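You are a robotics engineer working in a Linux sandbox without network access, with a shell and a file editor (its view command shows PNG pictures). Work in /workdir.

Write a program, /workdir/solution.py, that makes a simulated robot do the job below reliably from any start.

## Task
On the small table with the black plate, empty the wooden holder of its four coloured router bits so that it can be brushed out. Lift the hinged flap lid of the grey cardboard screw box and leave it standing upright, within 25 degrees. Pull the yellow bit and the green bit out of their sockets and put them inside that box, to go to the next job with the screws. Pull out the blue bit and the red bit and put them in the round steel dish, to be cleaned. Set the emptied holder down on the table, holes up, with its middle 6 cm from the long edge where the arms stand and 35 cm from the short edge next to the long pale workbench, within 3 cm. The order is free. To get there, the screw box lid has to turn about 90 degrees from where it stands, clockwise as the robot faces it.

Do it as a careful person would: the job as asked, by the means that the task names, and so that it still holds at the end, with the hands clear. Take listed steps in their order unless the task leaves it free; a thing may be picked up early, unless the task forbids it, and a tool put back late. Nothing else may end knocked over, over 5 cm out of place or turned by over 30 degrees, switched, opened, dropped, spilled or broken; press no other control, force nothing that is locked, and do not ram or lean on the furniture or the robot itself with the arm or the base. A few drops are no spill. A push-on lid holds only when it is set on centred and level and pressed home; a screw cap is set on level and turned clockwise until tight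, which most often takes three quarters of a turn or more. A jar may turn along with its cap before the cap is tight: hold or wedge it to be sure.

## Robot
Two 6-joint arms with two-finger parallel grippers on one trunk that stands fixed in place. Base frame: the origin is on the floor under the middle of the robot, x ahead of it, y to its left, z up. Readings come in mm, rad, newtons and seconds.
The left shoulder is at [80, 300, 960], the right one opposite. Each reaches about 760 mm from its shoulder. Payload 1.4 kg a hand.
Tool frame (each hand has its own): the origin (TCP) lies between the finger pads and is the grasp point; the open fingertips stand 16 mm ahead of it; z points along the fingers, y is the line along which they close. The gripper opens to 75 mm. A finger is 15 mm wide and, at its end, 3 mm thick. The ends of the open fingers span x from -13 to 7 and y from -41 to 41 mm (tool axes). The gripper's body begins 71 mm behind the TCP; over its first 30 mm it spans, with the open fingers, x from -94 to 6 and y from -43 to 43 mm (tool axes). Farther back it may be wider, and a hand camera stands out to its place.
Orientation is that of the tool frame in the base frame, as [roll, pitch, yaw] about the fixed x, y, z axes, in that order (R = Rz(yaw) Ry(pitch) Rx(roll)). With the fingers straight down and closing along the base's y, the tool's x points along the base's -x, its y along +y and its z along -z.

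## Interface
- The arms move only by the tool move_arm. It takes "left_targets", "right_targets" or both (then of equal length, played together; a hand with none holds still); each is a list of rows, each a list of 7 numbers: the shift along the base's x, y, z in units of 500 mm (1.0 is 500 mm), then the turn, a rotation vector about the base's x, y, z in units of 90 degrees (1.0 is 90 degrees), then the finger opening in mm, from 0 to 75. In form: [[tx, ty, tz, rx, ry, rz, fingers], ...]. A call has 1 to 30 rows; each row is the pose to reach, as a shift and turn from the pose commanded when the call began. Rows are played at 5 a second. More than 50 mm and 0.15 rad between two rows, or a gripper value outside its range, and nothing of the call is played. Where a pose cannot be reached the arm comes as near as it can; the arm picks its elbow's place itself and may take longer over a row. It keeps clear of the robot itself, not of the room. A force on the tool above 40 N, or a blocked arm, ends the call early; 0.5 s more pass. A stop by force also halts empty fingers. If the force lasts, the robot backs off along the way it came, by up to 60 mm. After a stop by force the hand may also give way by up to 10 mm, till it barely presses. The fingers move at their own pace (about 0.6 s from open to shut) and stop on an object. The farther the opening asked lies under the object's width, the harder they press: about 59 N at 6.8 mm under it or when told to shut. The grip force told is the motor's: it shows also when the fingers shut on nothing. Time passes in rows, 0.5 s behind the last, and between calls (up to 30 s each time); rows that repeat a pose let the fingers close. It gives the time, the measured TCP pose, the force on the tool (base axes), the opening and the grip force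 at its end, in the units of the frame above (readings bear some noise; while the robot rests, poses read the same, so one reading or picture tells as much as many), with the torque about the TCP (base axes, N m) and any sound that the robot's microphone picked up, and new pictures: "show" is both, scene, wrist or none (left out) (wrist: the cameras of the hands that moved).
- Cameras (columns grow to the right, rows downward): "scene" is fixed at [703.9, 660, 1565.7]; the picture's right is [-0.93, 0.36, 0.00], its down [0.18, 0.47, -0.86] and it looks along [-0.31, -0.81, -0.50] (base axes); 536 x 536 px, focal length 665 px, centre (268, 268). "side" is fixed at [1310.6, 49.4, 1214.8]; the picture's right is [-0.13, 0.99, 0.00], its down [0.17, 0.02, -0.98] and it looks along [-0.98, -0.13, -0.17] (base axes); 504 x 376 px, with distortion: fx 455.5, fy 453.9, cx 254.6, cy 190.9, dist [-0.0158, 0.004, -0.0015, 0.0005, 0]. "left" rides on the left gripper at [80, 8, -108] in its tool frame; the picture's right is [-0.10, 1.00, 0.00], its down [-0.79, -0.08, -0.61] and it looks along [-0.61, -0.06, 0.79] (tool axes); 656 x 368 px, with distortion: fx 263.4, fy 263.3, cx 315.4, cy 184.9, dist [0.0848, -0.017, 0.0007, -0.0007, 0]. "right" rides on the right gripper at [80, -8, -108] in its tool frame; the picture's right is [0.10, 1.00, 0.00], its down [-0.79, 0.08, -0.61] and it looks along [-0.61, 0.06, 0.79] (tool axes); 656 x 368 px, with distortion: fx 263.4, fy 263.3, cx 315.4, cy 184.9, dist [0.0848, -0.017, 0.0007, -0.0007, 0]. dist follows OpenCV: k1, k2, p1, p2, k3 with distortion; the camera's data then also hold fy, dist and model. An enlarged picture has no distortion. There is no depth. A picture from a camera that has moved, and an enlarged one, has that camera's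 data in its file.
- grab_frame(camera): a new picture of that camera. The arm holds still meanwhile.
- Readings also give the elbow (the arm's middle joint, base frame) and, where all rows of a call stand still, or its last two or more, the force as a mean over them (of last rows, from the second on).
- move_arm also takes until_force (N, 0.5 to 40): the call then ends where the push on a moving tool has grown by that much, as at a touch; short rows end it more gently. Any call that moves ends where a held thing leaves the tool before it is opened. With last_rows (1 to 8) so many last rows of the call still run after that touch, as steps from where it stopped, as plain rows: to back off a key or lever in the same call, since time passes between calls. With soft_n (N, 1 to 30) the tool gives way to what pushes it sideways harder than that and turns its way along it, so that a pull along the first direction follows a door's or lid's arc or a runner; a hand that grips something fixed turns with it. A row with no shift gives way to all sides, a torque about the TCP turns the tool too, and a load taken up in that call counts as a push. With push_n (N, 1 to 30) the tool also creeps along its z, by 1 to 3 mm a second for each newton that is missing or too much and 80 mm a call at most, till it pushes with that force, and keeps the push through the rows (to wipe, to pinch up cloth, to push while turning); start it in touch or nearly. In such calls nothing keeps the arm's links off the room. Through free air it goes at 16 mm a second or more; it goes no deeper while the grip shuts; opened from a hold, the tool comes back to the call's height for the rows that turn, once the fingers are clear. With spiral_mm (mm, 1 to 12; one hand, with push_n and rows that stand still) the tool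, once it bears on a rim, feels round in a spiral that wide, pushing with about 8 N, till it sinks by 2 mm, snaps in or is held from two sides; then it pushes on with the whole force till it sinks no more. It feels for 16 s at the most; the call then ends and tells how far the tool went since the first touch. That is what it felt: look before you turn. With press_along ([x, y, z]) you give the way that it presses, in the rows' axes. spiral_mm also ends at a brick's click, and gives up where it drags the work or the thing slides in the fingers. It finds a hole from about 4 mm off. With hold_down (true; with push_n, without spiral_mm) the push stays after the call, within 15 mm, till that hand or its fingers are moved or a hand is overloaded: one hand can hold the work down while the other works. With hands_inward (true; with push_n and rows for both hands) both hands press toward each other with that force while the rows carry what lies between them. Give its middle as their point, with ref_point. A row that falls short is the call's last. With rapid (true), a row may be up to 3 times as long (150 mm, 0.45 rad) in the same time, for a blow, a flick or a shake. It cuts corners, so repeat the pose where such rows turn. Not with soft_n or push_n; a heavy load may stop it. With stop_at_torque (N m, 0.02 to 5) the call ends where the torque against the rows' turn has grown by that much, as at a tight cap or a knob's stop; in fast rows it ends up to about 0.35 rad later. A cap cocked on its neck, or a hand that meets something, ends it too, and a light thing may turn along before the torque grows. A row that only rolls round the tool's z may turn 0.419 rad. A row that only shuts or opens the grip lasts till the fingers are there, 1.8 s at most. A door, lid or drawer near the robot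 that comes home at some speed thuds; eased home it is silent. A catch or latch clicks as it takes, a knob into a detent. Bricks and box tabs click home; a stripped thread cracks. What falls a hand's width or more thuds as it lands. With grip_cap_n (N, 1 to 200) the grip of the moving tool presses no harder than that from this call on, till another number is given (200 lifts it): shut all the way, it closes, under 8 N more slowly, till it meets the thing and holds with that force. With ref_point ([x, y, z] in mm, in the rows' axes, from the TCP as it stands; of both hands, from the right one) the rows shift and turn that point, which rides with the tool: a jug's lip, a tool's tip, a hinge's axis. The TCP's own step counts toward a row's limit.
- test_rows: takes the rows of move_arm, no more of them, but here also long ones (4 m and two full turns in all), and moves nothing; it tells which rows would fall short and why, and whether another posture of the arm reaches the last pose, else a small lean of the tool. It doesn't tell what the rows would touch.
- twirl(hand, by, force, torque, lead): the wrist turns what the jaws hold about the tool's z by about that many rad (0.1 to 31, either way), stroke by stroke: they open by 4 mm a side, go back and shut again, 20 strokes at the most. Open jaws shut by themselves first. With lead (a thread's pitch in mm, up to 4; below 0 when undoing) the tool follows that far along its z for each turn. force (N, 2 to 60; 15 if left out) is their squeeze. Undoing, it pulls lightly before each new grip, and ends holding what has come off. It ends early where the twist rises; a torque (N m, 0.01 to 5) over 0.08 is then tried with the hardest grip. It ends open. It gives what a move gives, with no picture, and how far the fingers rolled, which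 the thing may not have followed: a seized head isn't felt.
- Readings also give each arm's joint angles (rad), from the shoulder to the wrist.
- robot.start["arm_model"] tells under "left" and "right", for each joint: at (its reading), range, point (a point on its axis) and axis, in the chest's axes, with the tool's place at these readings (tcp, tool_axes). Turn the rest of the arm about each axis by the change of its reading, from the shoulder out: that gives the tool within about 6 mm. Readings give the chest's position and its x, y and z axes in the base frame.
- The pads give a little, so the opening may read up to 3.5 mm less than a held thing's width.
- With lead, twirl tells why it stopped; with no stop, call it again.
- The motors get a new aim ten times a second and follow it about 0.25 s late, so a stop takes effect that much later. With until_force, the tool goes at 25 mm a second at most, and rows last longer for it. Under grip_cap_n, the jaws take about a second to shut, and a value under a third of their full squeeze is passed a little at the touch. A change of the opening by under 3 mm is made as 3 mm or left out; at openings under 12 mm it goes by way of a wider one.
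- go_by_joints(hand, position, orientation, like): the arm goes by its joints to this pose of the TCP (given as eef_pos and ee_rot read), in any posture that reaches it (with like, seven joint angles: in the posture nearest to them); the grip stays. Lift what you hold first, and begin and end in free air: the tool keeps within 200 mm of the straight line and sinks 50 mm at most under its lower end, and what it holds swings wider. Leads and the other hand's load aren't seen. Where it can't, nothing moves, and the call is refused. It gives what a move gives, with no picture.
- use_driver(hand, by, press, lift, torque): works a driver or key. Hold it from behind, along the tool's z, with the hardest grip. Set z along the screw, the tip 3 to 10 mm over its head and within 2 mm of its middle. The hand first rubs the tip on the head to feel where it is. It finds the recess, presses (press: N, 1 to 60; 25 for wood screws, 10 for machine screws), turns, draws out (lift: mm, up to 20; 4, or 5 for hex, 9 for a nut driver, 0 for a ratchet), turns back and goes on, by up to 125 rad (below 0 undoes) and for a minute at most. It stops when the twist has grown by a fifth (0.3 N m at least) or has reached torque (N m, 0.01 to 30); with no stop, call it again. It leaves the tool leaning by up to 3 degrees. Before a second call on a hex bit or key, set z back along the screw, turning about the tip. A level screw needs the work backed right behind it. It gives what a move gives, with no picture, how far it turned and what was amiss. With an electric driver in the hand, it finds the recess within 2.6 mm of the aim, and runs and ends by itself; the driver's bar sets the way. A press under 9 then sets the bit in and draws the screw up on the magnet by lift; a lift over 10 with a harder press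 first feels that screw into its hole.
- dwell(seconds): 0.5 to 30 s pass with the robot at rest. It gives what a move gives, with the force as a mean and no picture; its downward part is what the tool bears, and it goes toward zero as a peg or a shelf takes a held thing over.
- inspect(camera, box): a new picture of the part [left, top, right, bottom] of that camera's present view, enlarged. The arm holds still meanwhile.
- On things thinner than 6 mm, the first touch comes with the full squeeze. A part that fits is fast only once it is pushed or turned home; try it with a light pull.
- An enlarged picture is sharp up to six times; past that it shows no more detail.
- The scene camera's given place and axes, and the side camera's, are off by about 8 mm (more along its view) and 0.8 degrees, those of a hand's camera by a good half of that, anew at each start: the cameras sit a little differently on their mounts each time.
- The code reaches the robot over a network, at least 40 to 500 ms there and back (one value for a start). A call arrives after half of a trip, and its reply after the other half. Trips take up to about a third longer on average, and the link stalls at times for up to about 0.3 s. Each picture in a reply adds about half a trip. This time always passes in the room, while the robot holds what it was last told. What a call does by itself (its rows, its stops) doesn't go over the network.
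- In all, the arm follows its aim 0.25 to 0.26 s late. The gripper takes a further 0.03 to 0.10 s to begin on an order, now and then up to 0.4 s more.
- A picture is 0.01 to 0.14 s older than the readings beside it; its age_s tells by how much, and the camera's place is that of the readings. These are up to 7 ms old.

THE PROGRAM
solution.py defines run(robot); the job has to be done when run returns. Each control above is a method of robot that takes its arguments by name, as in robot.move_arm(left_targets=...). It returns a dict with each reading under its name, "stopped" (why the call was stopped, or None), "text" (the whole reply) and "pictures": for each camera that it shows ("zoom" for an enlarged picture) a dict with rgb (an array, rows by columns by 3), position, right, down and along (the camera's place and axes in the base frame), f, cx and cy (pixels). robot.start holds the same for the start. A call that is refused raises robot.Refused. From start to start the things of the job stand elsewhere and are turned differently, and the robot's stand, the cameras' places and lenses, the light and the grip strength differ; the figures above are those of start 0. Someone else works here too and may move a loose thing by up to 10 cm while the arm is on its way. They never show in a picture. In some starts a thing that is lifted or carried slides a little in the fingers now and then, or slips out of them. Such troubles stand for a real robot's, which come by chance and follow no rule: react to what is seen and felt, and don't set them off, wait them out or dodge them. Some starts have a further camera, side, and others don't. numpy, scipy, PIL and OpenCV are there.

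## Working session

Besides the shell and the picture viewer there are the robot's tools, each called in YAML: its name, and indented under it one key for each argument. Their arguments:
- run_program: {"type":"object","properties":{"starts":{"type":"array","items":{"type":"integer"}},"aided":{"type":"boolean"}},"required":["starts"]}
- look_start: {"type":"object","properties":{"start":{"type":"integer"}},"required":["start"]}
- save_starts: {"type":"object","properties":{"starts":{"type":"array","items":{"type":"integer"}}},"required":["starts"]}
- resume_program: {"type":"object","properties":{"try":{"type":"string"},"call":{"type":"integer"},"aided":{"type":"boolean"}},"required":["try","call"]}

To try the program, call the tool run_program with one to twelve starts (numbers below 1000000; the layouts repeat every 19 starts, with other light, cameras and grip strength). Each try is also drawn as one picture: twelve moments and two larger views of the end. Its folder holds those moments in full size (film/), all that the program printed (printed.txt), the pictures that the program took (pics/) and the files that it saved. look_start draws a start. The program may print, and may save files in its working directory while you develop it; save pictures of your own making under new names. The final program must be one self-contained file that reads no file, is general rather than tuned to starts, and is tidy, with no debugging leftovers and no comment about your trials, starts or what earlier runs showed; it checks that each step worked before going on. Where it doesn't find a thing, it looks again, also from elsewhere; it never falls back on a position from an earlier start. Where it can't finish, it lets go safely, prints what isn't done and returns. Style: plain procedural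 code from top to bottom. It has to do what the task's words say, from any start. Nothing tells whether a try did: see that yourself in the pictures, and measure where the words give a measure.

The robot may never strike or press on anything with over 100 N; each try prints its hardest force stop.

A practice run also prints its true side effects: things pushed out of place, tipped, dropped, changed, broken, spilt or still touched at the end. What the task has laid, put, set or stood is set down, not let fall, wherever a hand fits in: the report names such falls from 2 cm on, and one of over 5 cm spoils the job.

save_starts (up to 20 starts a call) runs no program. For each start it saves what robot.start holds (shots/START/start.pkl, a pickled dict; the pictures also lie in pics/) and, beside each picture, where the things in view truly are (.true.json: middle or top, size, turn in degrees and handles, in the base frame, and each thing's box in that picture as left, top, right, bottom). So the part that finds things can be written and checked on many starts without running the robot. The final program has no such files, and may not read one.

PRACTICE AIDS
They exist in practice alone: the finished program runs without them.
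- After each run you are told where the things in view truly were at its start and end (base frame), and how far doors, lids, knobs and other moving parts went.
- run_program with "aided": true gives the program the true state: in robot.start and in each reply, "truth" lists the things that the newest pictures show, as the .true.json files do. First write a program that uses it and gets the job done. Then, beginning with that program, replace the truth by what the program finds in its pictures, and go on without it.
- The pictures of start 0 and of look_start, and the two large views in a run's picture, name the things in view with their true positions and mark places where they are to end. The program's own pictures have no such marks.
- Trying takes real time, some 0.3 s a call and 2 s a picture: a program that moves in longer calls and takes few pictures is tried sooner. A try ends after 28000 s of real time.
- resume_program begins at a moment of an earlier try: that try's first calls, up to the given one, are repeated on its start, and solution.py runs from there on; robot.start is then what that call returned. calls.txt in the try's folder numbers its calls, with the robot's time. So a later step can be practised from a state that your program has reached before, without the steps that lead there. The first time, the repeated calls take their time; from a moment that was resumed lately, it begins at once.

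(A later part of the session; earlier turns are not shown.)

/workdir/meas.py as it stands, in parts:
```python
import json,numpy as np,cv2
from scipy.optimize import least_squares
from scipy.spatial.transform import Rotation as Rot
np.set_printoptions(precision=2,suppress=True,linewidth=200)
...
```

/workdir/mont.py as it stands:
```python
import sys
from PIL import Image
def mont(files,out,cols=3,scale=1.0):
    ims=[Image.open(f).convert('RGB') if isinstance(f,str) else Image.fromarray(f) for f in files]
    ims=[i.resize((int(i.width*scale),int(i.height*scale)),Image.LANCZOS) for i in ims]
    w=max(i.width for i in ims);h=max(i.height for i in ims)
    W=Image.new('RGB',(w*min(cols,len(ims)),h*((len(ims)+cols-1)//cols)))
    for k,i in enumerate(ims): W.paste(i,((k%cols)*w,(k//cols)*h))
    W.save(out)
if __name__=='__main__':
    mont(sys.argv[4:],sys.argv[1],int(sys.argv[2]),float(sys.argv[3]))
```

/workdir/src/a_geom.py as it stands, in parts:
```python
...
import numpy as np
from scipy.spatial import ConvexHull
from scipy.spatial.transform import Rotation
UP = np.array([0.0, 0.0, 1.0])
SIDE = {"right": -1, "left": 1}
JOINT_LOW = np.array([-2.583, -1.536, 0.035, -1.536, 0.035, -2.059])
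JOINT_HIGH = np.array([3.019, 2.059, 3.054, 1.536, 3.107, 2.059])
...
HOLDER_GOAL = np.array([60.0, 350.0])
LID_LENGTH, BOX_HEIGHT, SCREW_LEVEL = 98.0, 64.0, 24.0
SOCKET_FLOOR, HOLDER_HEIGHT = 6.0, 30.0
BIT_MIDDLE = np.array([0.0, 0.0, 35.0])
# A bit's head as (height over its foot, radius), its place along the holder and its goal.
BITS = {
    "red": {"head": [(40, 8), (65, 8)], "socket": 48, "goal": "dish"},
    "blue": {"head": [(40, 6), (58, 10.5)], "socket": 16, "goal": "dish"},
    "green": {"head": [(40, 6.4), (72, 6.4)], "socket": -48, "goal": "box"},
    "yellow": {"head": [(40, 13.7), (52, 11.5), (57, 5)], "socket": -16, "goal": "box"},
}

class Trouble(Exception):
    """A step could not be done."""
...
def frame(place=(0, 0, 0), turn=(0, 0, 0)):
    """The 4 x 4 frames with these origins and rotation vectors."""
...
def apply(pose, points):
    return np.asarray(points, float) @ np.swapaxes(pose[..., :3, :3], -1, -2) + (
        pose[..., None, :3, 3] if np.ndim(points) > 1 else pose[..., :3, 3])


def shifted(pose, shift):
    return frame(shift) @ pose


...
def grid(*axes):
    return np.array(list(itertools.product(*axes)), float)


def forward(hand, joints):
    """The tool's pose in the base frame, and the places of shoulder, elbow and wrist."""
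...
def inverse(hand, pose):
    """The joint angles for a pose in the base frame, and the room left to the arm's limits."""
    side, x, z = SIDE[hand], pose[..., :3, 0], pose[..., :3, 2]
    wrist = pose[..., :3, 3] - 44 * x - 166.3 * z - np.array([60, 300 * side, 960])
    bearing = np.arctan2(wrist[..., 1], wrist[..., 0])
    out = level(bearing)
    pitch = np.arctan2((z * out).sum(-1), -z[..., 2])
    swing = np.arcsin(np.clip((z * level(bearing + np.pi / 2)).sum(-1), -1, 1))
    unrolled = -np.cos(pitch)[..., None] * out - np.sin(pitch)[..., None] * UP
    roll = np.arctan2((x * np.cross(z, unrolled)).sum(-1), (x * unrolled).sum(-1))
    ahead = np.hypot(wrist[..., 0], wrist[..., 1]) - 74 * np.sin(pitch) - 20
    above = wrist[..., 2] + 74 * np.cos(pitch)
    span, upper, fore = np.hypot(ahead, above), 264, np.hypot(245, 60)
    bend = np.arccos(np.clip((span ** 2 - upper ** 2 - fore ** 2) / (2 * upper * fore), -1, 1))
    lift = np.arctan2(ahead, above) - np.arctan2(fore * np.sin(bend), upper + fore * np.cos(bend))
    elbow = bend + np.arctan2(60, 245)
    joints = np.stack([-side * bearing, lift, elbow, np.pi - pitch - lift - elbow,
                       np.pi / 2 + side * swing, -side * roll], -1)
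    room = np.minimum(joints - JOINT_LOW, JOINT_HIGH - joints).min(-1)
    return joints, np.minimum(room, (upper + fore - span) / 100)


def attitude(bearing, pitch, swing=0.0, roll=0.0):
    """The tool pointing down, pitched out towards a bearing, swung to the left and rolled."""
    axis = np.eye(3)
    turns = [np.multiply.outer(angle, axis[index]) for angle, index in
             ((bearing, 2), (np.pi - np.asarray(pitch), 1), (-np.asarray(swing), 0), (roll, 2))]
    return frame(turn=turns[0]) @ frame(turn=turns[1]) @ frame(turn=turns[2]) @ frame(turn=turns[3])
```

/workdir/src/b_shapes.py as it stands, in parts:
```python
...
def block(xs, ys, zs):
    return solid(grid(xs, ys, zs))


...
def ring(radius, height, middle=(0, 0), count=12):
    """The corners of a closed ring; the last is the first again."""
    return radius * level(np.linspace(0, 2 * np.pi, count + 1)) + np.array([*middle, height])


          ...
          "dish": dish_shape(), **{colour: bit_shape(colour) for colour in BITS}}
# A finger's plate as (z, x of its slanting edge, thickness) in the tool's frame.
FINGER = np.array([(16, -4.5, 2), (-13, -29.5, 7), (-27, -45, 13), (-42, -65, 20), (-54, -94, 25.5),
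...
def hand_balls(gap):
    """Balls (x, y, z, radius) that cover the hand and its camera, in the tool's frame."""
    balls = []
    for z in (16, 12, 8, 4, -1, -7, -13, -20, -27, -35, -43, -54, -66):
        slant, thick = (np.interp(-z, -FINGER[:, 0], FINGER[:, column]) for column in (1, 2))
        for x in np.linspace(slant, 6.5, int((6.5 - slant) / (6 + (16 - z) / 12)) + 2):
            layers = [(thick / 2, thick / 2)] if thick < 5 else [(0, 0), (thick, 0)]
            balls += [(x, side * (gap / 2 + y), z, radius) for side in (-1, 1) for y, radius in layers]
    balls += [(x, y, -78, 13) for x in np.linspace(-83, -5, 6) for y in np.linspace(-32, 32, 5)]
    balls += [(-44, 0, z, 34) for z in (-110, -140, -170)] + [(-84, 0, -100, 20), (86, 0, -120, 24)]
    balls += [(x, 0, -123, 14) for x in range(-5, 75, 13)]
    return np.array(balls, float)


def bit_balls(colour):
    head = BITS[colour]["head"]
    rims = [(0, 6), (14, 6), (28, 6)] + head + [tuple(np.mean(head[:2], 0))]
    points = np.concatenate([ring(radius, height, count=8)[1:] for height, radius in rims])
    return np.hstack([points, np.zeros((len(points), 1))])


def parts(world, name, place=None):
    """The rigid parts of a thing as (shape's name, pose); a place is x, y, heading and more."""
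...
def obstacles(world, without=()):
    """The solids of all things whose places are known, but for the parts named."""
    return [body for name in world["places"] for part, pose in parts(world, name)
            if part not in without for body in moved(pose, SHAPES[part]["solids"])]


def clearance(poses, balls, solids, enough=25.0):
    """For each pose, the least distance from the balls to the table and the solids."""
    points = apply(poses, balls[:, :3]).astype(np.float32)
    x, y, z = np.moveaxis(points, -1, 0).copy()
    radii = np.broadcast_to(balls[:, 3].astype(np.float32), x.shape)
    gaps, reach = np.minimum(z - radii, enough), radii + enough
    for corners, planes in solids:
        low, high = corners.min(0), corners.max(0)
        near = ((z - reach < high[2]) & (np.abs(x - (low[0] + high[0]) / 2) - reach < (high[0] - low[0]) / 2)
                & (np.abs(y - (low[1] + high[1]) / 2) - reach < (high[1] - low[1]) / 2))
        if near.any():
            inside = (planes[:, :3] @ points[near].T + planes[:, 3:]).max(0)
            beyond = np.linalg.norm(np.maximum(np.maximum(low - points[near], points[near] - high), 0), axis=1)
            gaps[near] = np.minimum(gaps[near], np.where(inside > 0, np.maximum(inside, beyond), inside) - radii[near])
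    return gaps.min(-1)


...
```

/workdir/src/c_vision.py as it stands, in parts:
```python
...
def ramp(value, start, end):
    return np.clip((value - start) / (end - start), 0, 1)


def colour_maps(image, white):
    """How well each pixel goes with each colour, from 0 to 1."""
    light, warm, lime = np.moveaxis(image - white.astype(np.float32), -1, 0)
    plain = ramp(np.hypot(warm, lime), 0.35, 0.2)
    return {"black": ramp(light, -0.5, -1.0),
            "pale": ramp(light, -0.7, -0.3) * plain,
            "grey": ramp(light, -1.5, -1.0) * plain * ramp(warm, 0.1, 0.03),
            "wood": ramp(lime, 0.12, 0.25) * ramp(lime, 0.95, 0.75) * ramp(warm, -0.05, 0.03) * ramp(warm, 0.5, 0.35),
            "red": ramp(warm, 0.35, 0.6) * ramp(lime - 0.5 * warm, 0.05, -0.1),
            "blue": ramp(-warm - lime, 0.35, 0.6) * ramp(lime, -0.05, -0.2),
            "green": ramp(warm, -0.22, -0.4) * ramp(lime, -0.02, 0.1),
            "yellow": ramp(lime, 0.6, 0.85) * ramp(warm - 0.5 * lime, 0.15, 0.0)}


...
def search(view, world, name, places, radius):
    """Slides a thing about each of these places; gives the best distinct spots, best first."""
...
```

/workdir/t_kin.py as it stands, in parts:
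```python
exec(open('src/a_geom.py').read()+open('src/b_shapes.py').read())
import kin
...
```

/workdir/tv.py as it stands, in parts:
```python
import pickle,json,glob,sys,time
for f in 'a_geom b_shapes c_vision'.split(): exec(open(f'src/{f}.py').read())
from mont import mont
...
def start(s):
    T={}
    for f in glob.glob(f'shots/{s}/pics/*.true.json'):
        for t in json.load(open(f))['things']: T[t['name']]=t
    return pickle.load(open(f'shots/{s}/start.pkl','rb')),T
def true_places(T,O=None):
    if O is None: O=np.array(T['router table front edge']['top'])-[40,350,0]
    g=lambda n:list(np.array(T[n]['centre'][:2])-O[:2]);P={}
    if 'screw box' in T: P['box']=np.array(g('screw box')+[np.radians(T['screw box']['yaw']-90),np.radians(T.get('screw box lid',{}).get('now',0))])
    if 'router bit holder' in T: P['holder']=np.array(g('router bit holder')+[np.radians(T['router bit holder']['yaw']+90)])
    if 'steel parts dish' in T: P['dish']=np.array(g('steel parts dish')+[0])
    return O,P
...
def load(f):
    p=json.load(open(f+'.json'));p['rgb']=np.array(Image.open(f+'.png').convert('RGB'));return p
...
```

View /workdir/pics/a.png

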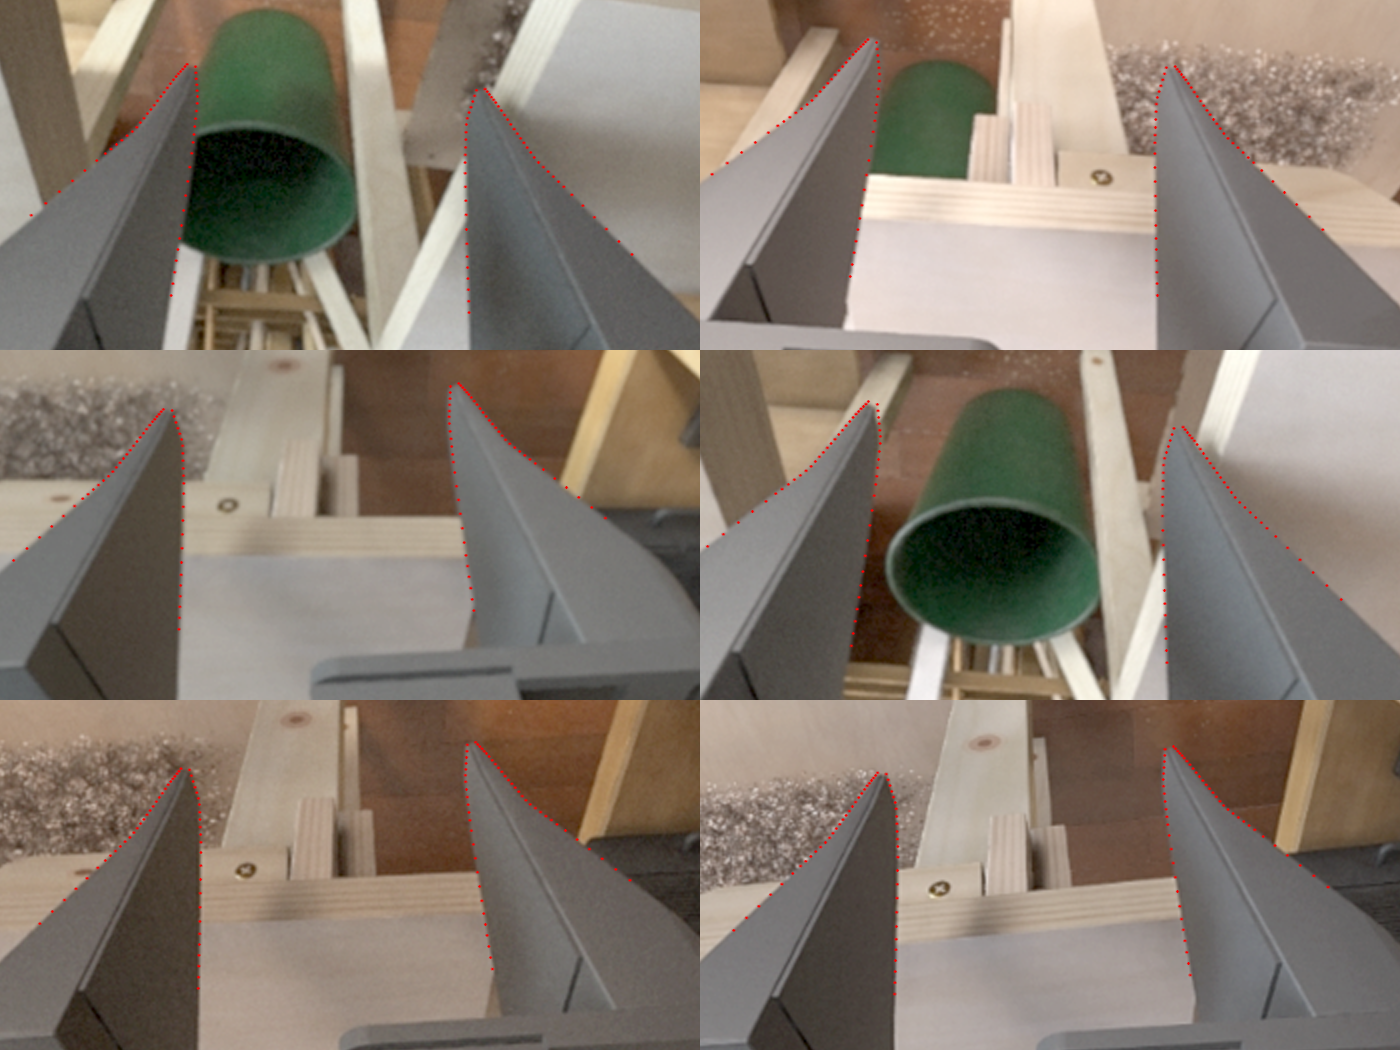

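```bash
cd /workdir; python - <<'EOF'
s=open('src/c_vision.py').read()
s=s.replace('''"wood": ramp(lime, 0.12, 0.25) * ramp(lime, 0.95, 0.75) * ramp(warm, -0.05, 0.03) * ramp(warm, 0.5, 0.35),''','''"wood": ramp(lime, 0.07, 0.16) * ramp(lime, 0.7, 0.5) * ramp(warm, -0.03, 0.04) * ramp(warm, 0.45, 0.3),''')
s=s.replace('''ramp(warm, 0.35, 0.6) * ramp(lime - 0.5 * warm, 0.05, -0.1)''','''ramp(warm, 0.25, 0.5) * ramp(lime - 0.5 * warm, 0.05, -0.08)''')
s=s.replace('''ramp(-warm - lime, 0.35, 0.6) * ramp(lime, -0.05, -0.2)''','''ramp(-warm - lime, 0.2, 0.42) * ramp(lime, -0.04, -0.15)''')
s=s.replace('''ramp(warm, -0.22, -0.4) * ramp(lime, -0.02, 0.1)''','''ramp(warm, -0.1, -0.3) * ramp(lime, 0.05, 0.2)''')
s=s.replace('''ramp(lime, 0.6, 0.85) * ramp(warm - 0.5 * lime, 0.15, 0.0)''','''ramp(lime, 0.45, 0.75) * ramp(warm - 0.5 * lime, 0.1, 0.0)''')
open('src/c_vision.py','w').write(s)
EOF
cat > t5.py <<'EOF'
exec(open('tv.py').read())
keep=pickle.load(open('reg.pkl','rb'))
for s,(v,w) in enumerate(keep):
    st,T=start(s);O,P=true_places(T);out=[];t0=time.time()
    spots=(np.arange(75,450,150),np.arange(70,700,140))
    for n,pl in (('box',grid(*spots,np.arange(0,6.28,0.175),[0])),('holder',grid(*spots,np.arange(-1.57,1.57,.131))),('dish',grid(*spots,[0]))):
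        c=search(v,w,n,pl,76)
        ok=[np.hypot(*(p-P[n])[:2])<12 and np.cos(p[2]-P[n][2])>.97 for m,p in c]
        out.append(n[0]+' '+' '.join('%.2f%s'%(m,'*' if o else ' ') for (m,p),o in zip(c,ok)))
    v['maps']={}
    print(s,' | '.join(out),'%.1f'%(time.time()-t0))
EOF
python t5.py
```

```text
0 b 0.52* 0.46  0.34  | h 0.38* 0.19  0.17  | d 0.51* 0.32  0.22  2.4
1 b 0.57* 0.36  0.33  | h 0.53* 0.22  0.20  | d 0.51* 0.26  0.24  2.6
2 b 0.56* 0.41  0.34  | h 0.38* 0.17  0.16  | d 0.49* 0.25  0.23  2.7
3 b 0.55* 0.37  0.37  | h 0.53* 0.20  0.19  | d 0.51* 0.26  0.24  2.6
4 b 0.55* 0.38  0.30  | h 0.41* 0.19  0.17  | d 0.55* 0.26  0.21  2.6
5 b 0.44* 0.41  0.41  | h 0.58* 0.22  0.22  | d 0.52* 0.25  0.25  2.7
6 b 0.62* 0.42  0.39  | h 0.42* 0.18  0.18  | d 0.48* 0.24  0.21  2.8
7 b 0.38  0.38  0.38* | h 0.45* 0.18  0.18  | d 0.58* 0.33  0.26  2.5
8 b 0.51* 0.40  0.39  | h 0.38* 0.19  0.18  | d 0.55* 0.27  0.24  2.6
9 b 0.57* 0.41  0.40  | h 0.41* 0.17  0.16  | d 0.52* 0.30  0.24  2.5
10 b 0.37* 0.36  0.35  | h 0.36* 0.19  0.18  | d 0.42* 0.27  0.27  2.4
11 b 0.44* 0.40  0.37  | h 0.45* 0.19  0.19  | d 0.53* 0.27  0.23  2.6
12 b 0.48* 0.38  0.35  | h 0.54* 0.21  0.21  | d 0.61* 0.28  0.26  2.6
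13 b 0.51* 0.41  0.38  | h 0.42* 0.21  0.18  | d 0.55* 0.29  0.25  2.6
14 b 0.43* 0.36  0.34  | h 0.38* 0.17  0.17  | d 0.53* 0.23  0.23  2.6
15 b 0.57* 0.41  0.39  | h 0.53* 0.22  0.20  | d 0.56* 0.28  0.24  2.5
16 b 0.60* 0.45  0.36  | h 0.52* 0.20  0.19  | d 0.54* 0.27  0.26  2.5
17 b 0.52* 0.37  0.36  | h 0.41* 0.20  0.17  | d 0.46* 0.26  0.25  2.7
18 b 0.45* 0.37  0.36  | h 0.40* 0.20  0.19  | d 0.50* 0.28  0.25  2.6
19 b 0.49* 0.37  0.33  | h 0.38* 0.20  0.17  | d 0.57* 0.24  0.23  2.4
20 b 0.46* 0.40  0.39  | h 0.40* 0.22  0.19  | d 0.51* 0.24  0.24  2.5
21 b 0.60* 0.44  0.34  | h 0.41* 0.18  0.15  | d 0.52* 0.26  0.25  2.6
22 b 0.57* 0.40  0.40  | h 0.44* 0.18  0.17  | d 0.50* 0.21  0.21  2.5
23 b 0.51* 0.45  0.34  | h 0.53* 0.20  0.20  | d 0.55* 0.30  0.25  2.4
24 b 0.52* 0.37  0.32  | h 0.39* 0.18  0.17  | d 0.51* 0.34  0.28  2.4
25 b 0.61* 0.44  0.41  | h 0.41* 0.25  0.19  | d 0.49* 0.28  0.24  2.4
26 b 0.46* 0.37  0.32  | h 0.42* 0.18  0.18  | d 0.58* 0.33  0.26  2.5
27 b 0.50* 0.40  0.35  | h 0.50* 0.19  0.19  | d 0.49* 0.27  0.26  2.4
28 b 0.58* 0.38  0.30  | h 0.45* 0.24  0.20  | d 0.56* 0.29  0.24  2.6
29 b 0.46* 0.39  0.34  | h 0.51* 0.22  0.22  | d 0.56* 0.27  0.24  2.3
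30 b 0.48* 0.37  0.37  | h 0.39* 0.19  0.16  | d 0.54* 0.30  0.24  2.4
31 b 0.47* 0.32  0.29  | h 0.41* 0.19  0.19  | d 0.53* 0.25  0.25  2.6
32 b 0.48* 0.45  0.36  | h 0.38* 0.18  0.17  | d 0.53* 0.27  0.25  2.6
33 b 0.55* 0.40  0.33  | h 0.56* 0.23  0.21  | d 0.53* 0.24  0.24  2.5
34 b 0.60* 0.40  0.33  | h 0.43* 0.20  0.19  | d 0.58* 0.29  0.20  2.5
35 b 0.58* 0.44  0.31  | h 0.37* 0.14  0.14  | d 0.53* 0.28  0.27  2.5
36 b 0.53* 0.38  0.34  | h 0.44* 0.22  0.21  | d 0.54* 0.27  0.22  2.6
37 b 0.50* 0.40  0.34  | h 0.53* 0.20  0.19  | d 0.50* 0.27  0.24  2.6
```

```bash
cd /workdir; python - <<'EOF'
s=open('src/a_geom.py').read()
s=s.replace("JOINT_LOW = np.array([-2.583, -1.536, 0.035, -1.536, 0.035, -2.059])","JOINT_LOW = np.array([-2.583, -1.536, 0.45, -1.536, 0.035, -2.059])")
s=s.replace('''    """The joint angles for a pose in the base frame, and the room left to the arm's limits."""''','''    """The joint angles for a pose in the base frame; out of reach, the elbow comes out straight."""''')
s=s.replace('''    joints = np.stack([-side * bearing, lift, elbow, np.pi - pitch - lift - elbow,
                       np.pi / 2 + side * swing, -side * roll], -1)
    room = np.minimum(joints - JOINT_LOW, JOINT_HIGH - joints).min(-1)
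    return joints, np.minimum(room, (upper + fore - span) / 100)
''','''    return np.stack([-side * bearing, lift, elbow, np.pi - pitch - lift - elbow,
                     np.pi / 2 + side * swing, -side * roll], -1)
''')
s=s.replace("from scipy.spatial import ConvexHull","from scipy.optimize import least_squares\nfrom scipy.spatial import ConvexHull")
s=s.replace('''# A bit's head as (height over its foot, radius), its place along the holder and its goal.
BITS = {
    "red": {"head": [(40, 8), (65, 8)], "socket": 48, "goal": "dish"},
    "blue": {"head": [(40, 6), (58, 10.5)], "socket": 16, "goal": "dish"},
    "green": {"head": [(40, 6.4), (72, 6.4)], "socket": -48, "goal": "box"},
    "yellow": {"head": [(40, 13.7), (52, 11.5), (57, 5)], "socket": -16, "goal": "box"},
}''','''# A bit's head as (height over its foot, radius), the height to grip it at, its place along the
# holder and its goal.
BITS = {
    "red": {"head": [(40, 8), (65, 8)], "grip": 50, "socket": 48, "goal": "dish"},
    "blue": {"head": [(40, 6), (58, 10.5)], "grip": 54, "socket": 16, "goal": "dish"},
    "green": {"head": [(40, 6.4), (72, 6.4)], "grip": 55, "socket": -48, "goal": "box"},
    "yellow": {"head": [(40, 13.7), (52, 11.5), (57, 5)], "grip": 44, "socket": -16, "goal": "box"},
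}''')
open('src/a_geom.py','w').write(s)
s=open('src/b_shapes.py').read()
s=s.replace('''def bit_balls(colour):
    head = BITS[colour]["head"]
    rims = [(0, 6), (14, 6), (28, 6)] + head + [tuple(np.mean(head[:2], 0))]
    points = np.concatenate([ring(radius, height, count=8)[1:] for height, radius in rims])
    return np.hstack([points, np.zeros((len(points), 1))])
''','''def load_balls(name, grip):
    """Points on a bit or the holder that has this pose in the tool's frame, as balls."""
    if name == "holder":
        points = grid((-22, 0, 22), np.linspace(-70, 70, 9), (0, HOLDER_HEIGHT))
    else:
        head = BITS[name]["head"]
        rims = [(0, 6), (14, 6), (28, 6), *head, np.mean(head[:2], 0)]
        points = np.concatenate([ring(radius, height, count=8)[1:] for height, radius in rims])
    return np.hstack([apply(grip, points), np.zeros((len(points), 1))])
''')
s=s.replace('''def clearance(poses, balls, solids, enough=25.0):
    """For each pose, the least distance from the balls to the table and the solids."""
    points = apply(poses, balls[:, :3]).astype(np.float32)
    x, y, z = np.moveaxis(points, -1, 0).copy()
    radii = np.broadcast_to(balls[:, 3].astype(np.float32), x.shape)
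    gaps, reach = np.minimum(z - radii, enough), radii + enough
''','''def lowest(poses, balls):
    """For each pose, how far over the table the balls stay."""
    return (poses[..., 2, :3] @ balls[:, :3].T + poses[..., 2, 3:] - balls[:, 3]).min(-1)


def clearance(poses, balls, solids, enough=15.0):
    """For each pose, the least distance from the balls to the solids."""
    points = apply(poses, balls[:, :3]).astype(np.float32)
    x, y, z = np.moveaxis(points, -1, 0).copy()
    radii = np.broadcast_to(balls[:, 3].astype(np.float32), x.shape)
    gaps, reach = np.full(x.shape, enough, np.float32), radii + enough
''')
s=s.replace('''    balls += [(-44, 0, z, 34) for z in (-110, -140, -170)] + [(-84, 0, -100, 20), (86, 0, -120, 24)]''','''    balls += [(-44, 0, z, 34) for z in (-110, -140)] + [(-44, 0, -166, 42)]
    balls += [(-84, 0, -100, 20), (86, 0, -120, 24)]''')
s=s.replace('''# A finger's plate as''','''# The drill on the table's far corner, and what lies on the pale workbench.
CLUTTER = [block((310, 480), (450, 730), (0, 95)), block((-50, 700), (-600, -230), (0, 90))]
# A finger's plate as''')
open('src/b_shapes.py','w').write(s)
EOF
cat > src/e_plan.py <<'EOF'


# ---------------------------------------------------------------- planning

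PAD = np.array([-3.0, 0.0, 3.0])
TIP = np.array([1.0, 0.0, 16.0])
JOINT_ROOM = 0.05


def reach(arm, poses):
    """The joint readings at which the tool has these poses, and the room left to their limits."""
    joints = inverse(arm["hand"], arm["base"] @ poses) - arm["offsets"]
    return joints, np.minimum(joints - JOINT_LOW, JOINT_HIGH - joints).min(-1)


def pose_at(arm, joints):
    return np.linalg.inv(arm["base"]) @ forward(arm["hand"], joints + arm["offsets"])[0]


def bearing_to(arm, point):
    way = point[:2] - apply(np.linalg.inv(arm["base"]), [60, 300 * SIDE[arm["hand"]], 960])[:2]
    return np.arctan2(way[1], way[0])


def attitudes(arm, point, pitches, swings, rolls):
    """The tool's attitudes near a point, from lists of angles in degrees."""
    pitch, swing, roll = np.radians(grid(pitches, swings, rolls)).T
    bearing = bearing_to(arm, point) - 0.25 * np.sin(swing)
    return attitude(bearing, pitch, swing, roll)


def at(turns, point, targets):
    """The attitudes, shifted so that the tool's own point lies at the targets."""
    return frame(targets - turns[..., :3, :3] @ point) @ turns


def choose(arm, ways, merits, tests, margin):
    """Of many ways, each a row of tool poses, the number and merit of the best.

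    A test is (which poses, balls, solids, slack). A way loses merit for coming closer to a
    solid or the table than the margin, and for bringing a joint near to its limit.
    """
    room = reach(arm, ways)[1].min(-1)
    merits = np.where(room > JOINT_ROOM, merits - 20 * np.maximum(0.2 - room, 0), -np.inf)
    order, best = np.argsort(-merits), (None, -np.inf)
    for batch in np.array_split(order, len(order) // 150 + 1):
        batch, gaps = batch[merits[batch] > best[1]], margin
        for which, balls, solids, slack in tests:
            if len(batch):
                poses = ways[batch][:, which]
                near = np.minimum(clearance(poses, balls, solids, margin), lowest(poses, balls) + slack)
                gaps = np.minimum(gaps, near.min(-1))
                keep = (gaps > 0) & (merits[batch] - 30 * (1 - gaps / margin) ** 2 > best[1])
                batch, gaps = batch[keep], gaps[keep]
        if len(batch):
            totals = merits[batch] - 30 * (1 - gaps / margin) ** 2
            best = batch[totals.argmax()], totals.max()
    return best


def surroundings(world, without=()):
    return obstacles(world, without) + CLUTTER


def pose_of(world, name):
    """The pose of a thing or of a part of one."""
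    return next(pose for thing in world["places"] for part, pose in parts(world, thing) if part == name)


def width_of(name):
    return 44.0 if name == "holder" else 2 * max(radius for _, radius in BITS[name]["head"])


def plan_grips(arm, world, name):
    """The best way to grip a bit or the holder for each slant of the fingers, best first."""
    pose, solids, plans = pose_of(world, name), surroundings(world, [name]), []
    lying = name in BITS and name not in world["socketed"]
    opening = width_of(name) + (24 if name == "holder" else 18 if lying else 11)
    balls = hand_balls(opening)
    if name == "holder":
        point, headings, slants = 19 * UP, np.radians([90, 270]), range(-60, 61, 10)
    else:
        point, headings = BITS[name]["grip"] * UP, np.radians(np.arange(0, 360, 6))
        slants = [*range(20, 161, 20), *range(-160, -19, 20)] if lying else range(15, 66, 10)
    for slant in slants:
        grips = pose @ at(attitude(headings, np.radians(slant)), PAD, point)
        rise = np.maximum(1.5 - lowest(grips, balls[balls[:, 2] > 0]), 0)
        grips = frame(np.outer(rise, UP)) @ grips
        backs = [grips @ frame([0, 0, -back]) for back in (40, 20)]
        ways = np.stack([shifted(backs[0], 10 * UP), shifted(backs[1], 5 * UP), grips,
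                         shifted(grips, 20 * UP), shifted(grips, 45 * UP)], 1)
        tests = [(slice(0, 3), balls, solids, 6), (slice(3, 5), hand_balls(width_of(name)), solids, 0)]
        merits = np.where(rise < 14, -rise - abs(slant - (90 if lying else 0)) / 30 * (not lying), -np.inf)
        index, merit = choose(arm, ways, merits, tests, 7)
        if index is not None:
            plans.append({"way": ways[index], "merit": merit, "opening": opening, "thing": name,
                          "grip": np.linalg.inv(ways[index, 2]) @ pose})
    return sorted(plans, key=lambda plan: -plan["merit"])


def plan_drop_off(arm, world, colour, grip):
    """The best way to lay a bit, held in this grip, into its dish or box."""
    goal = BITS[colour]["goal"]
    pose, solids = pose_of(world, goal), surroundings(world, [colour])
    if goal == "dish":
        floor, spots = 3, np.vstack([[0, 0, 0], ring(16, 0, count=6)[1:]])
    else:
        floor, spots = SCREW_LEVEL, grid((-18, -6, 6, 18), (-10, 0, 10), [0])
    turns = attitudes(arm, pose[:3, 3], range(20, 91, 7), range(-60, 61, 20), range(-110, 111, 22))
    load, opening = load_balls(colour, grip), width_of(colour) + 12
    middle = apply(grip, 32 * UP)
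    ends = at(turns[:, None], middle, apply(pose, spots)).reshape(-1, 4, 4)
    balls = hand_balls(opening)
    rest = floor + 2 - np.minimum(lowest(ends, load), lowest(ends, balls[balls[:, 2] > 0]) - 3)
    ends = np.concatenate([frame(np.outer(rest + extra, UP)) @ ends for extra in (0, 7, 15, 25)])
    fall = apply(ends, apply(grip, 38 * UP))[:, 2] - floor - 9
    rim = 41 if goal == "dish" else BOX_HEIGHT
    rise = np.maximum(rim + 10 - lowest(ends, load), 30)
    ways = np.stack([frame(np.outer(share * rise, UP)) @ ends for share in (1, 0.6, 0.3, 0)], 1)
    off_centre = np.hypot(*(apply(ends, middle) - pose[:3, 3])[:, :2].T)
    merits = np.where(fall < 45, -0.25 * fall - 0.6 * np.maximum(fall - 17, 0) - 0.08 * off_centre, -np.inf)
    walls = [body for body in solids if body[0][:, 2].max() > floor + 1]
    tests = [([3], load, walls, 10), ([3], balls, walls, 10), (slice(0, 3), np.vstack([load, balls]), walls, 10)]
    index, merit = choose(arm, ways, merits, tests, 9)
    if index is not None:
        return {"way": ways[index], "merit": merit, "opening": opening, "thing": goal, "fall": fall[index]}


def plan_set_down(arm, world, grip):
    """The best way to stand the holder, held in this grip, at its goal."""
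    headings = np.radians(np.arange(-180, 180, 5))
    ends = frame([*HOLDER_GOAL, 0], np.outer(headings, UP)) @ np.linalg.inv(grip)
    ways = np.stack([shifted(ends, rise * UP) for rise in (35, 15, 5, 0)], 1)
    turned = np.degrees(np.arccos(np.cos(headings - world["places"]["holder"][2])))
    balls, solids = hand_balls(68), surroundings(world, ["holder"])
    tests = [(slice(0, 4), balls, solids, 6), ([3], load_balls("holder", grip), solids, 10)]
    index, merit = choose(arm, ways, -0.15 * turned - 10 * (turned > 22), tests, 8)
    if index is not None:
        return {"way": ways[index], "merit": merit, "opening": 68, "thing": "table"}


def plan_carry(arms, world, name):
    """The arm and the grip with which a thing is best taken up and put where it belongs."""
    best = -np.inf, None, None
    for arm in arms:
        for grip in plan_grips(arm, world, name)[:6]:
            if grip["merit"] > best[0]:
                put = plan_put(arm, world, name, grip["grip"])
                merit = grip["merit"] + put["merit"] - 6 * (arm["hand"] == "left") if put else -np.inf
                best = max(best, (merit, arm, grip), key=lambda each: each[0])
    if best[1] is None:
        raise Trouble(f"no arm can take the {name} thing to its place")
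    return best[1:]


def plan_put(arm, world, name, grip):
    return plan_set_down(arm, world, grip) if name == "holder" else plan_drop_off(arm, world, name, grip)


def plan_lid(arm, world, goal):
    """The best way to push the lid round to this angle with the tips of the shut fingers."""
    place = world["places"]["box"]
    sense = np.sign(goal - place[3])
    angles = np.linspace(place[3], goal, int(abs(goal - place[3]) / 0.2) + 2)
    lids = np.array([parts(world, "box", [*place[:3], angle])[1][1] for angle in angles])
    depths = np.interp(angles, [0, 0.6], [11, 20])
    turns = attitudes(arm, place, range(10, 91, 10), range(-80, 81, 10), range(-110, 111, 22))
    turns = turns[reach(arm, at(turns, TIP, apply(lids[0], [90, 0, 0])))[1] > -0.2]
    balls, ways, sinks = hand_balls(0), [], []
    for across in (-24, 0, 24):
        way, sink = [], []
        for lid, depth in zip(lids, depths):
            edge = LID_LENGTH - (1 if across else 5)
            tips = at(turns, TIP, apply(lid, [edge - depth, across, 0]))
            along, aside, over = np.moveaxis(apply(np.linalg.inv(lid) @ tips, balls[:, :3]), -1, 0)
            under = (along - balls[:, 3] < edge + 1) & (along > -20) & (np.abs(aside) - balls[:, 3] < 42)
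            sink.append(np.where(under, sense * over + balls[:, 3], 0).max(-1))
            way.append(frame(np.outer(-sense * sink[-1], lid[:3, 2])) @ tips)
        start = shifted(way[0], -4 * sense * lids[0, :3, 2])
        back = shifted(way[-1], -15 * sense * lids[-1, :3, 2])
        ways.append(np.stack([shifted(start, 32 * lids[0, :3, 0] + 10 * UP), shifted(start, 16 * lids[0, :3, 0]),
                              start, *way, back, shifted(back, 35 * lids[-1, :3, 0])], 1))
        sinks.append(np.array(sink))
    ways, sinks = np.concatenate(ways), np.concatenate(sinks, 1)
    merits = np.where(sinks.max(0) < 45, -0.6 * sinks[0] - 0.15 * sinks.max(0), -np.inf)
    solids = surroundings(world, ["lid"])
    tests = [([2], balls, solids, 0), ([0], balls, surroundings(world), 0), (slice(1, None), balls, solids, 0)]
    index, merit = choose(arm, ways, merits, tests, 8)
    if index is not None:
        return {"way": ways[index], "merit": merit, "opening": 0, "thing": "box", "sinks": sinks[:, index]}
EOF
sed -i "s/for f in 'a_geom b_shapes c_vision'.split(): exec(open(f'src\/{f}.py').read())/for f in sorted(glob.glob('src\/*.py')): exec(compile(open(f).read(),f,'exec'))/" tv.py
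cat > t6.py <<'EOF'
exec(open('tv.py').read())
def desc(arm,p,k):
    if p is None: return 'NONE'
    q=reach(arm,p['way'][k])[0];return '%s m%.1f p%.0f s%.0f r%.0f'%(arm['hand'][0],p['merit'],180-np.degrees(q[1:4].sum()),np.degrees(q[4])-90,np.degrees(q[5]))
for s in map(int,sys.argv[1:]):
    st,T=start(s);O,P=true_places(T);t0=time.time()
    w={'places':P,'socketed':list(BITS)};arms=[{'hand':h,'base':frame(O),'offsets':np.zeros(6)} for h in('right','left')]
    out=[]
    for n in ('red','blue','lid','green','yellow','holder'):
        t0=time.time()
        if n=='lid':
            p=plan_lid(arms[0],w,1.6);out.append('LID '+desc(arms[0],p,2)+(' sink %.0f/%.0f'%(p['sinks'][0],p['sinks'].max()) if p else ''));P['box'][3]=1.6
        else:
            try:
                a,g=plan_carry(arms,w,n);p=plan_put(a,w,n,g['grip']);out.append(n+' '+desc(a,g,2)+' > '+desc(a,p,3)+' f%.0f'%p.get('fall',0))
            except Trouble: out.append(n+' NONE')
            if n in BITS: w['socketed'].remove(n)
        out[-1]+=' (%.0fs)'%(time.time()-t0)
    print(s,' | '.join(out),flush=True)
EOF
export OMP_NUM_THREADS=1 OPENBLAS_NUM_THREADS=1; time (python t6.py 0 1 2 > o1.txt & python t6.py 3 4 15 > o2.txt; wait); cat o1.txt o2.txt
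```

```text
0 red r m-4.9 p13 s64 r76 > r m-4.4 p28 s18 r106 f16 (3s) | blue r m-1.8 p8 s-55 r-80 > r m-6.9 p28 s-18 r-106 f20 (2s) | LID r m-7.8 p37 s66 r-29 sink 10/10 (0s) | green r m-0.9 p12 s-22 r-62 > r m-4.9 p25 s63 r-11 f16 (1s) | yellow r m-6.1 p15 s3 r10 > r m-8.2 p20 s62 r8 f20 (2s) | holder r m-1.1 p4 s-30 r-83 > r m-0.0 p18 s-24 r-51 f0 (0s)
1 red r m-4.9 p13 s64 r76 > r m-4.2 p28 s18 r106 f16 (2s) | blue r m-1.8 p8 s-55 r-80 > r m-6.9 p28 s-18 r-106 f20 (2s) | LID r m-9.2 p79 s46 r-64 sink 9/9 (0s) | green r m-1.2 p11 s-33 r-71 > r m-7.3 p67 s45 r-41 f18 (2s) | yellow r m-9.7 p25 s5 r10 > r m-11.8 p68 s42 r-21 f20 (2s) | holder r m-1.1 p4 s-30 r-83 > r m-0.0 p18 s-24 r-51 f0 (0s)
2 red r m-1.6 p15 s-32 r-63 > r m-10.7 p48 s-4 r63 f24 (3s) | blue r m-1.8 p25 s-51 r-59 > r m-8.3 p42 s16 r84 f22 (2s) | LID r m-17.5 p46 s36 r-59 sink 14/14 (0s) | green r m-0.8 p14 s-21 r-54 > r m-4.1 p53 s26 r-83 f14 (1s) | yellow r m-6.1 p15 s1 r5 > r m-6.6 p53 s25 r-62 f19 (2s) | holder r m-1.0 p11 s-28 r-69 > r m-0.0 p22 s-21 r-42 f0 (0s)
3 red l m-2.2 p55 s-43 r-26 > l m-3.7 p20 s2 r-82 f14 (2s) | blue r m-1.8 p25 s-51 r-59 > r m-8.2 p42 s16 r84 f22 (2s) | LID r m-31.0 p90 s-76 r88 sink 10/11 (0s) | green r m-2.2 p16 s-64 r-72 > r m-12.4 p40 s-22 r19 f26 (5s) | yellow r m-6.1 p15 s1 r5 > r m-15.1 p34 s-40 r-44 f27 (7s) | holder r m-1.0 p11 s-28 r-69 > r m-0.0 p22 s-21 r-42 f0 (0s)
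4 red r m-1.6 p15 s-32 r-63 > r m-10.7 p48 s4 r-63 f24 (3s) | blue r m-1.8 p25 s-51 r-59 > r m-9.6 p42 s16 r84 f22 (3s) | LID r m-6.4 p70 s-6 r86 sink 9/9 (0s) | green r m-0.8 p14 s-21 r-54 > r m-4.4 p63 s38 r87 f16 (1s) | yellow r m-6.1 p15 s1 r5 > r m-7.1 p56 s17 r86 f20 (2s) | holder r m-1.0 p11 s-28 r-69 > r m-0.0 p22 s-21 r-42 f0 (0s)
15 red r m-1.6 p15 s-32 r-63 > r m-9.5 p35 s-18 r-106 f23 (3s) | blue r m-1.5 p26 s-38 r-52 > r m-8.5 p36 s17 r105 f20 (2s) | LID r m-26.5 p90 s-56 r88 sink 10/12 (0s) | green r m-1.2 p19 s-30 r-55 > r m-14.0 p62 s-41 r-23 f28 (6s) | yellow r m-6.1 p15 s1 r5 > r m-17.4 p55 s-20 r-22 f25 (7s) | holder r m-1.0 p11 s-28 r-69 > r m-0.0 p22 s-21 r-42 f0 (0s)
real	0m44.444s
user	1m8.466s
sys	0m0.896s
```

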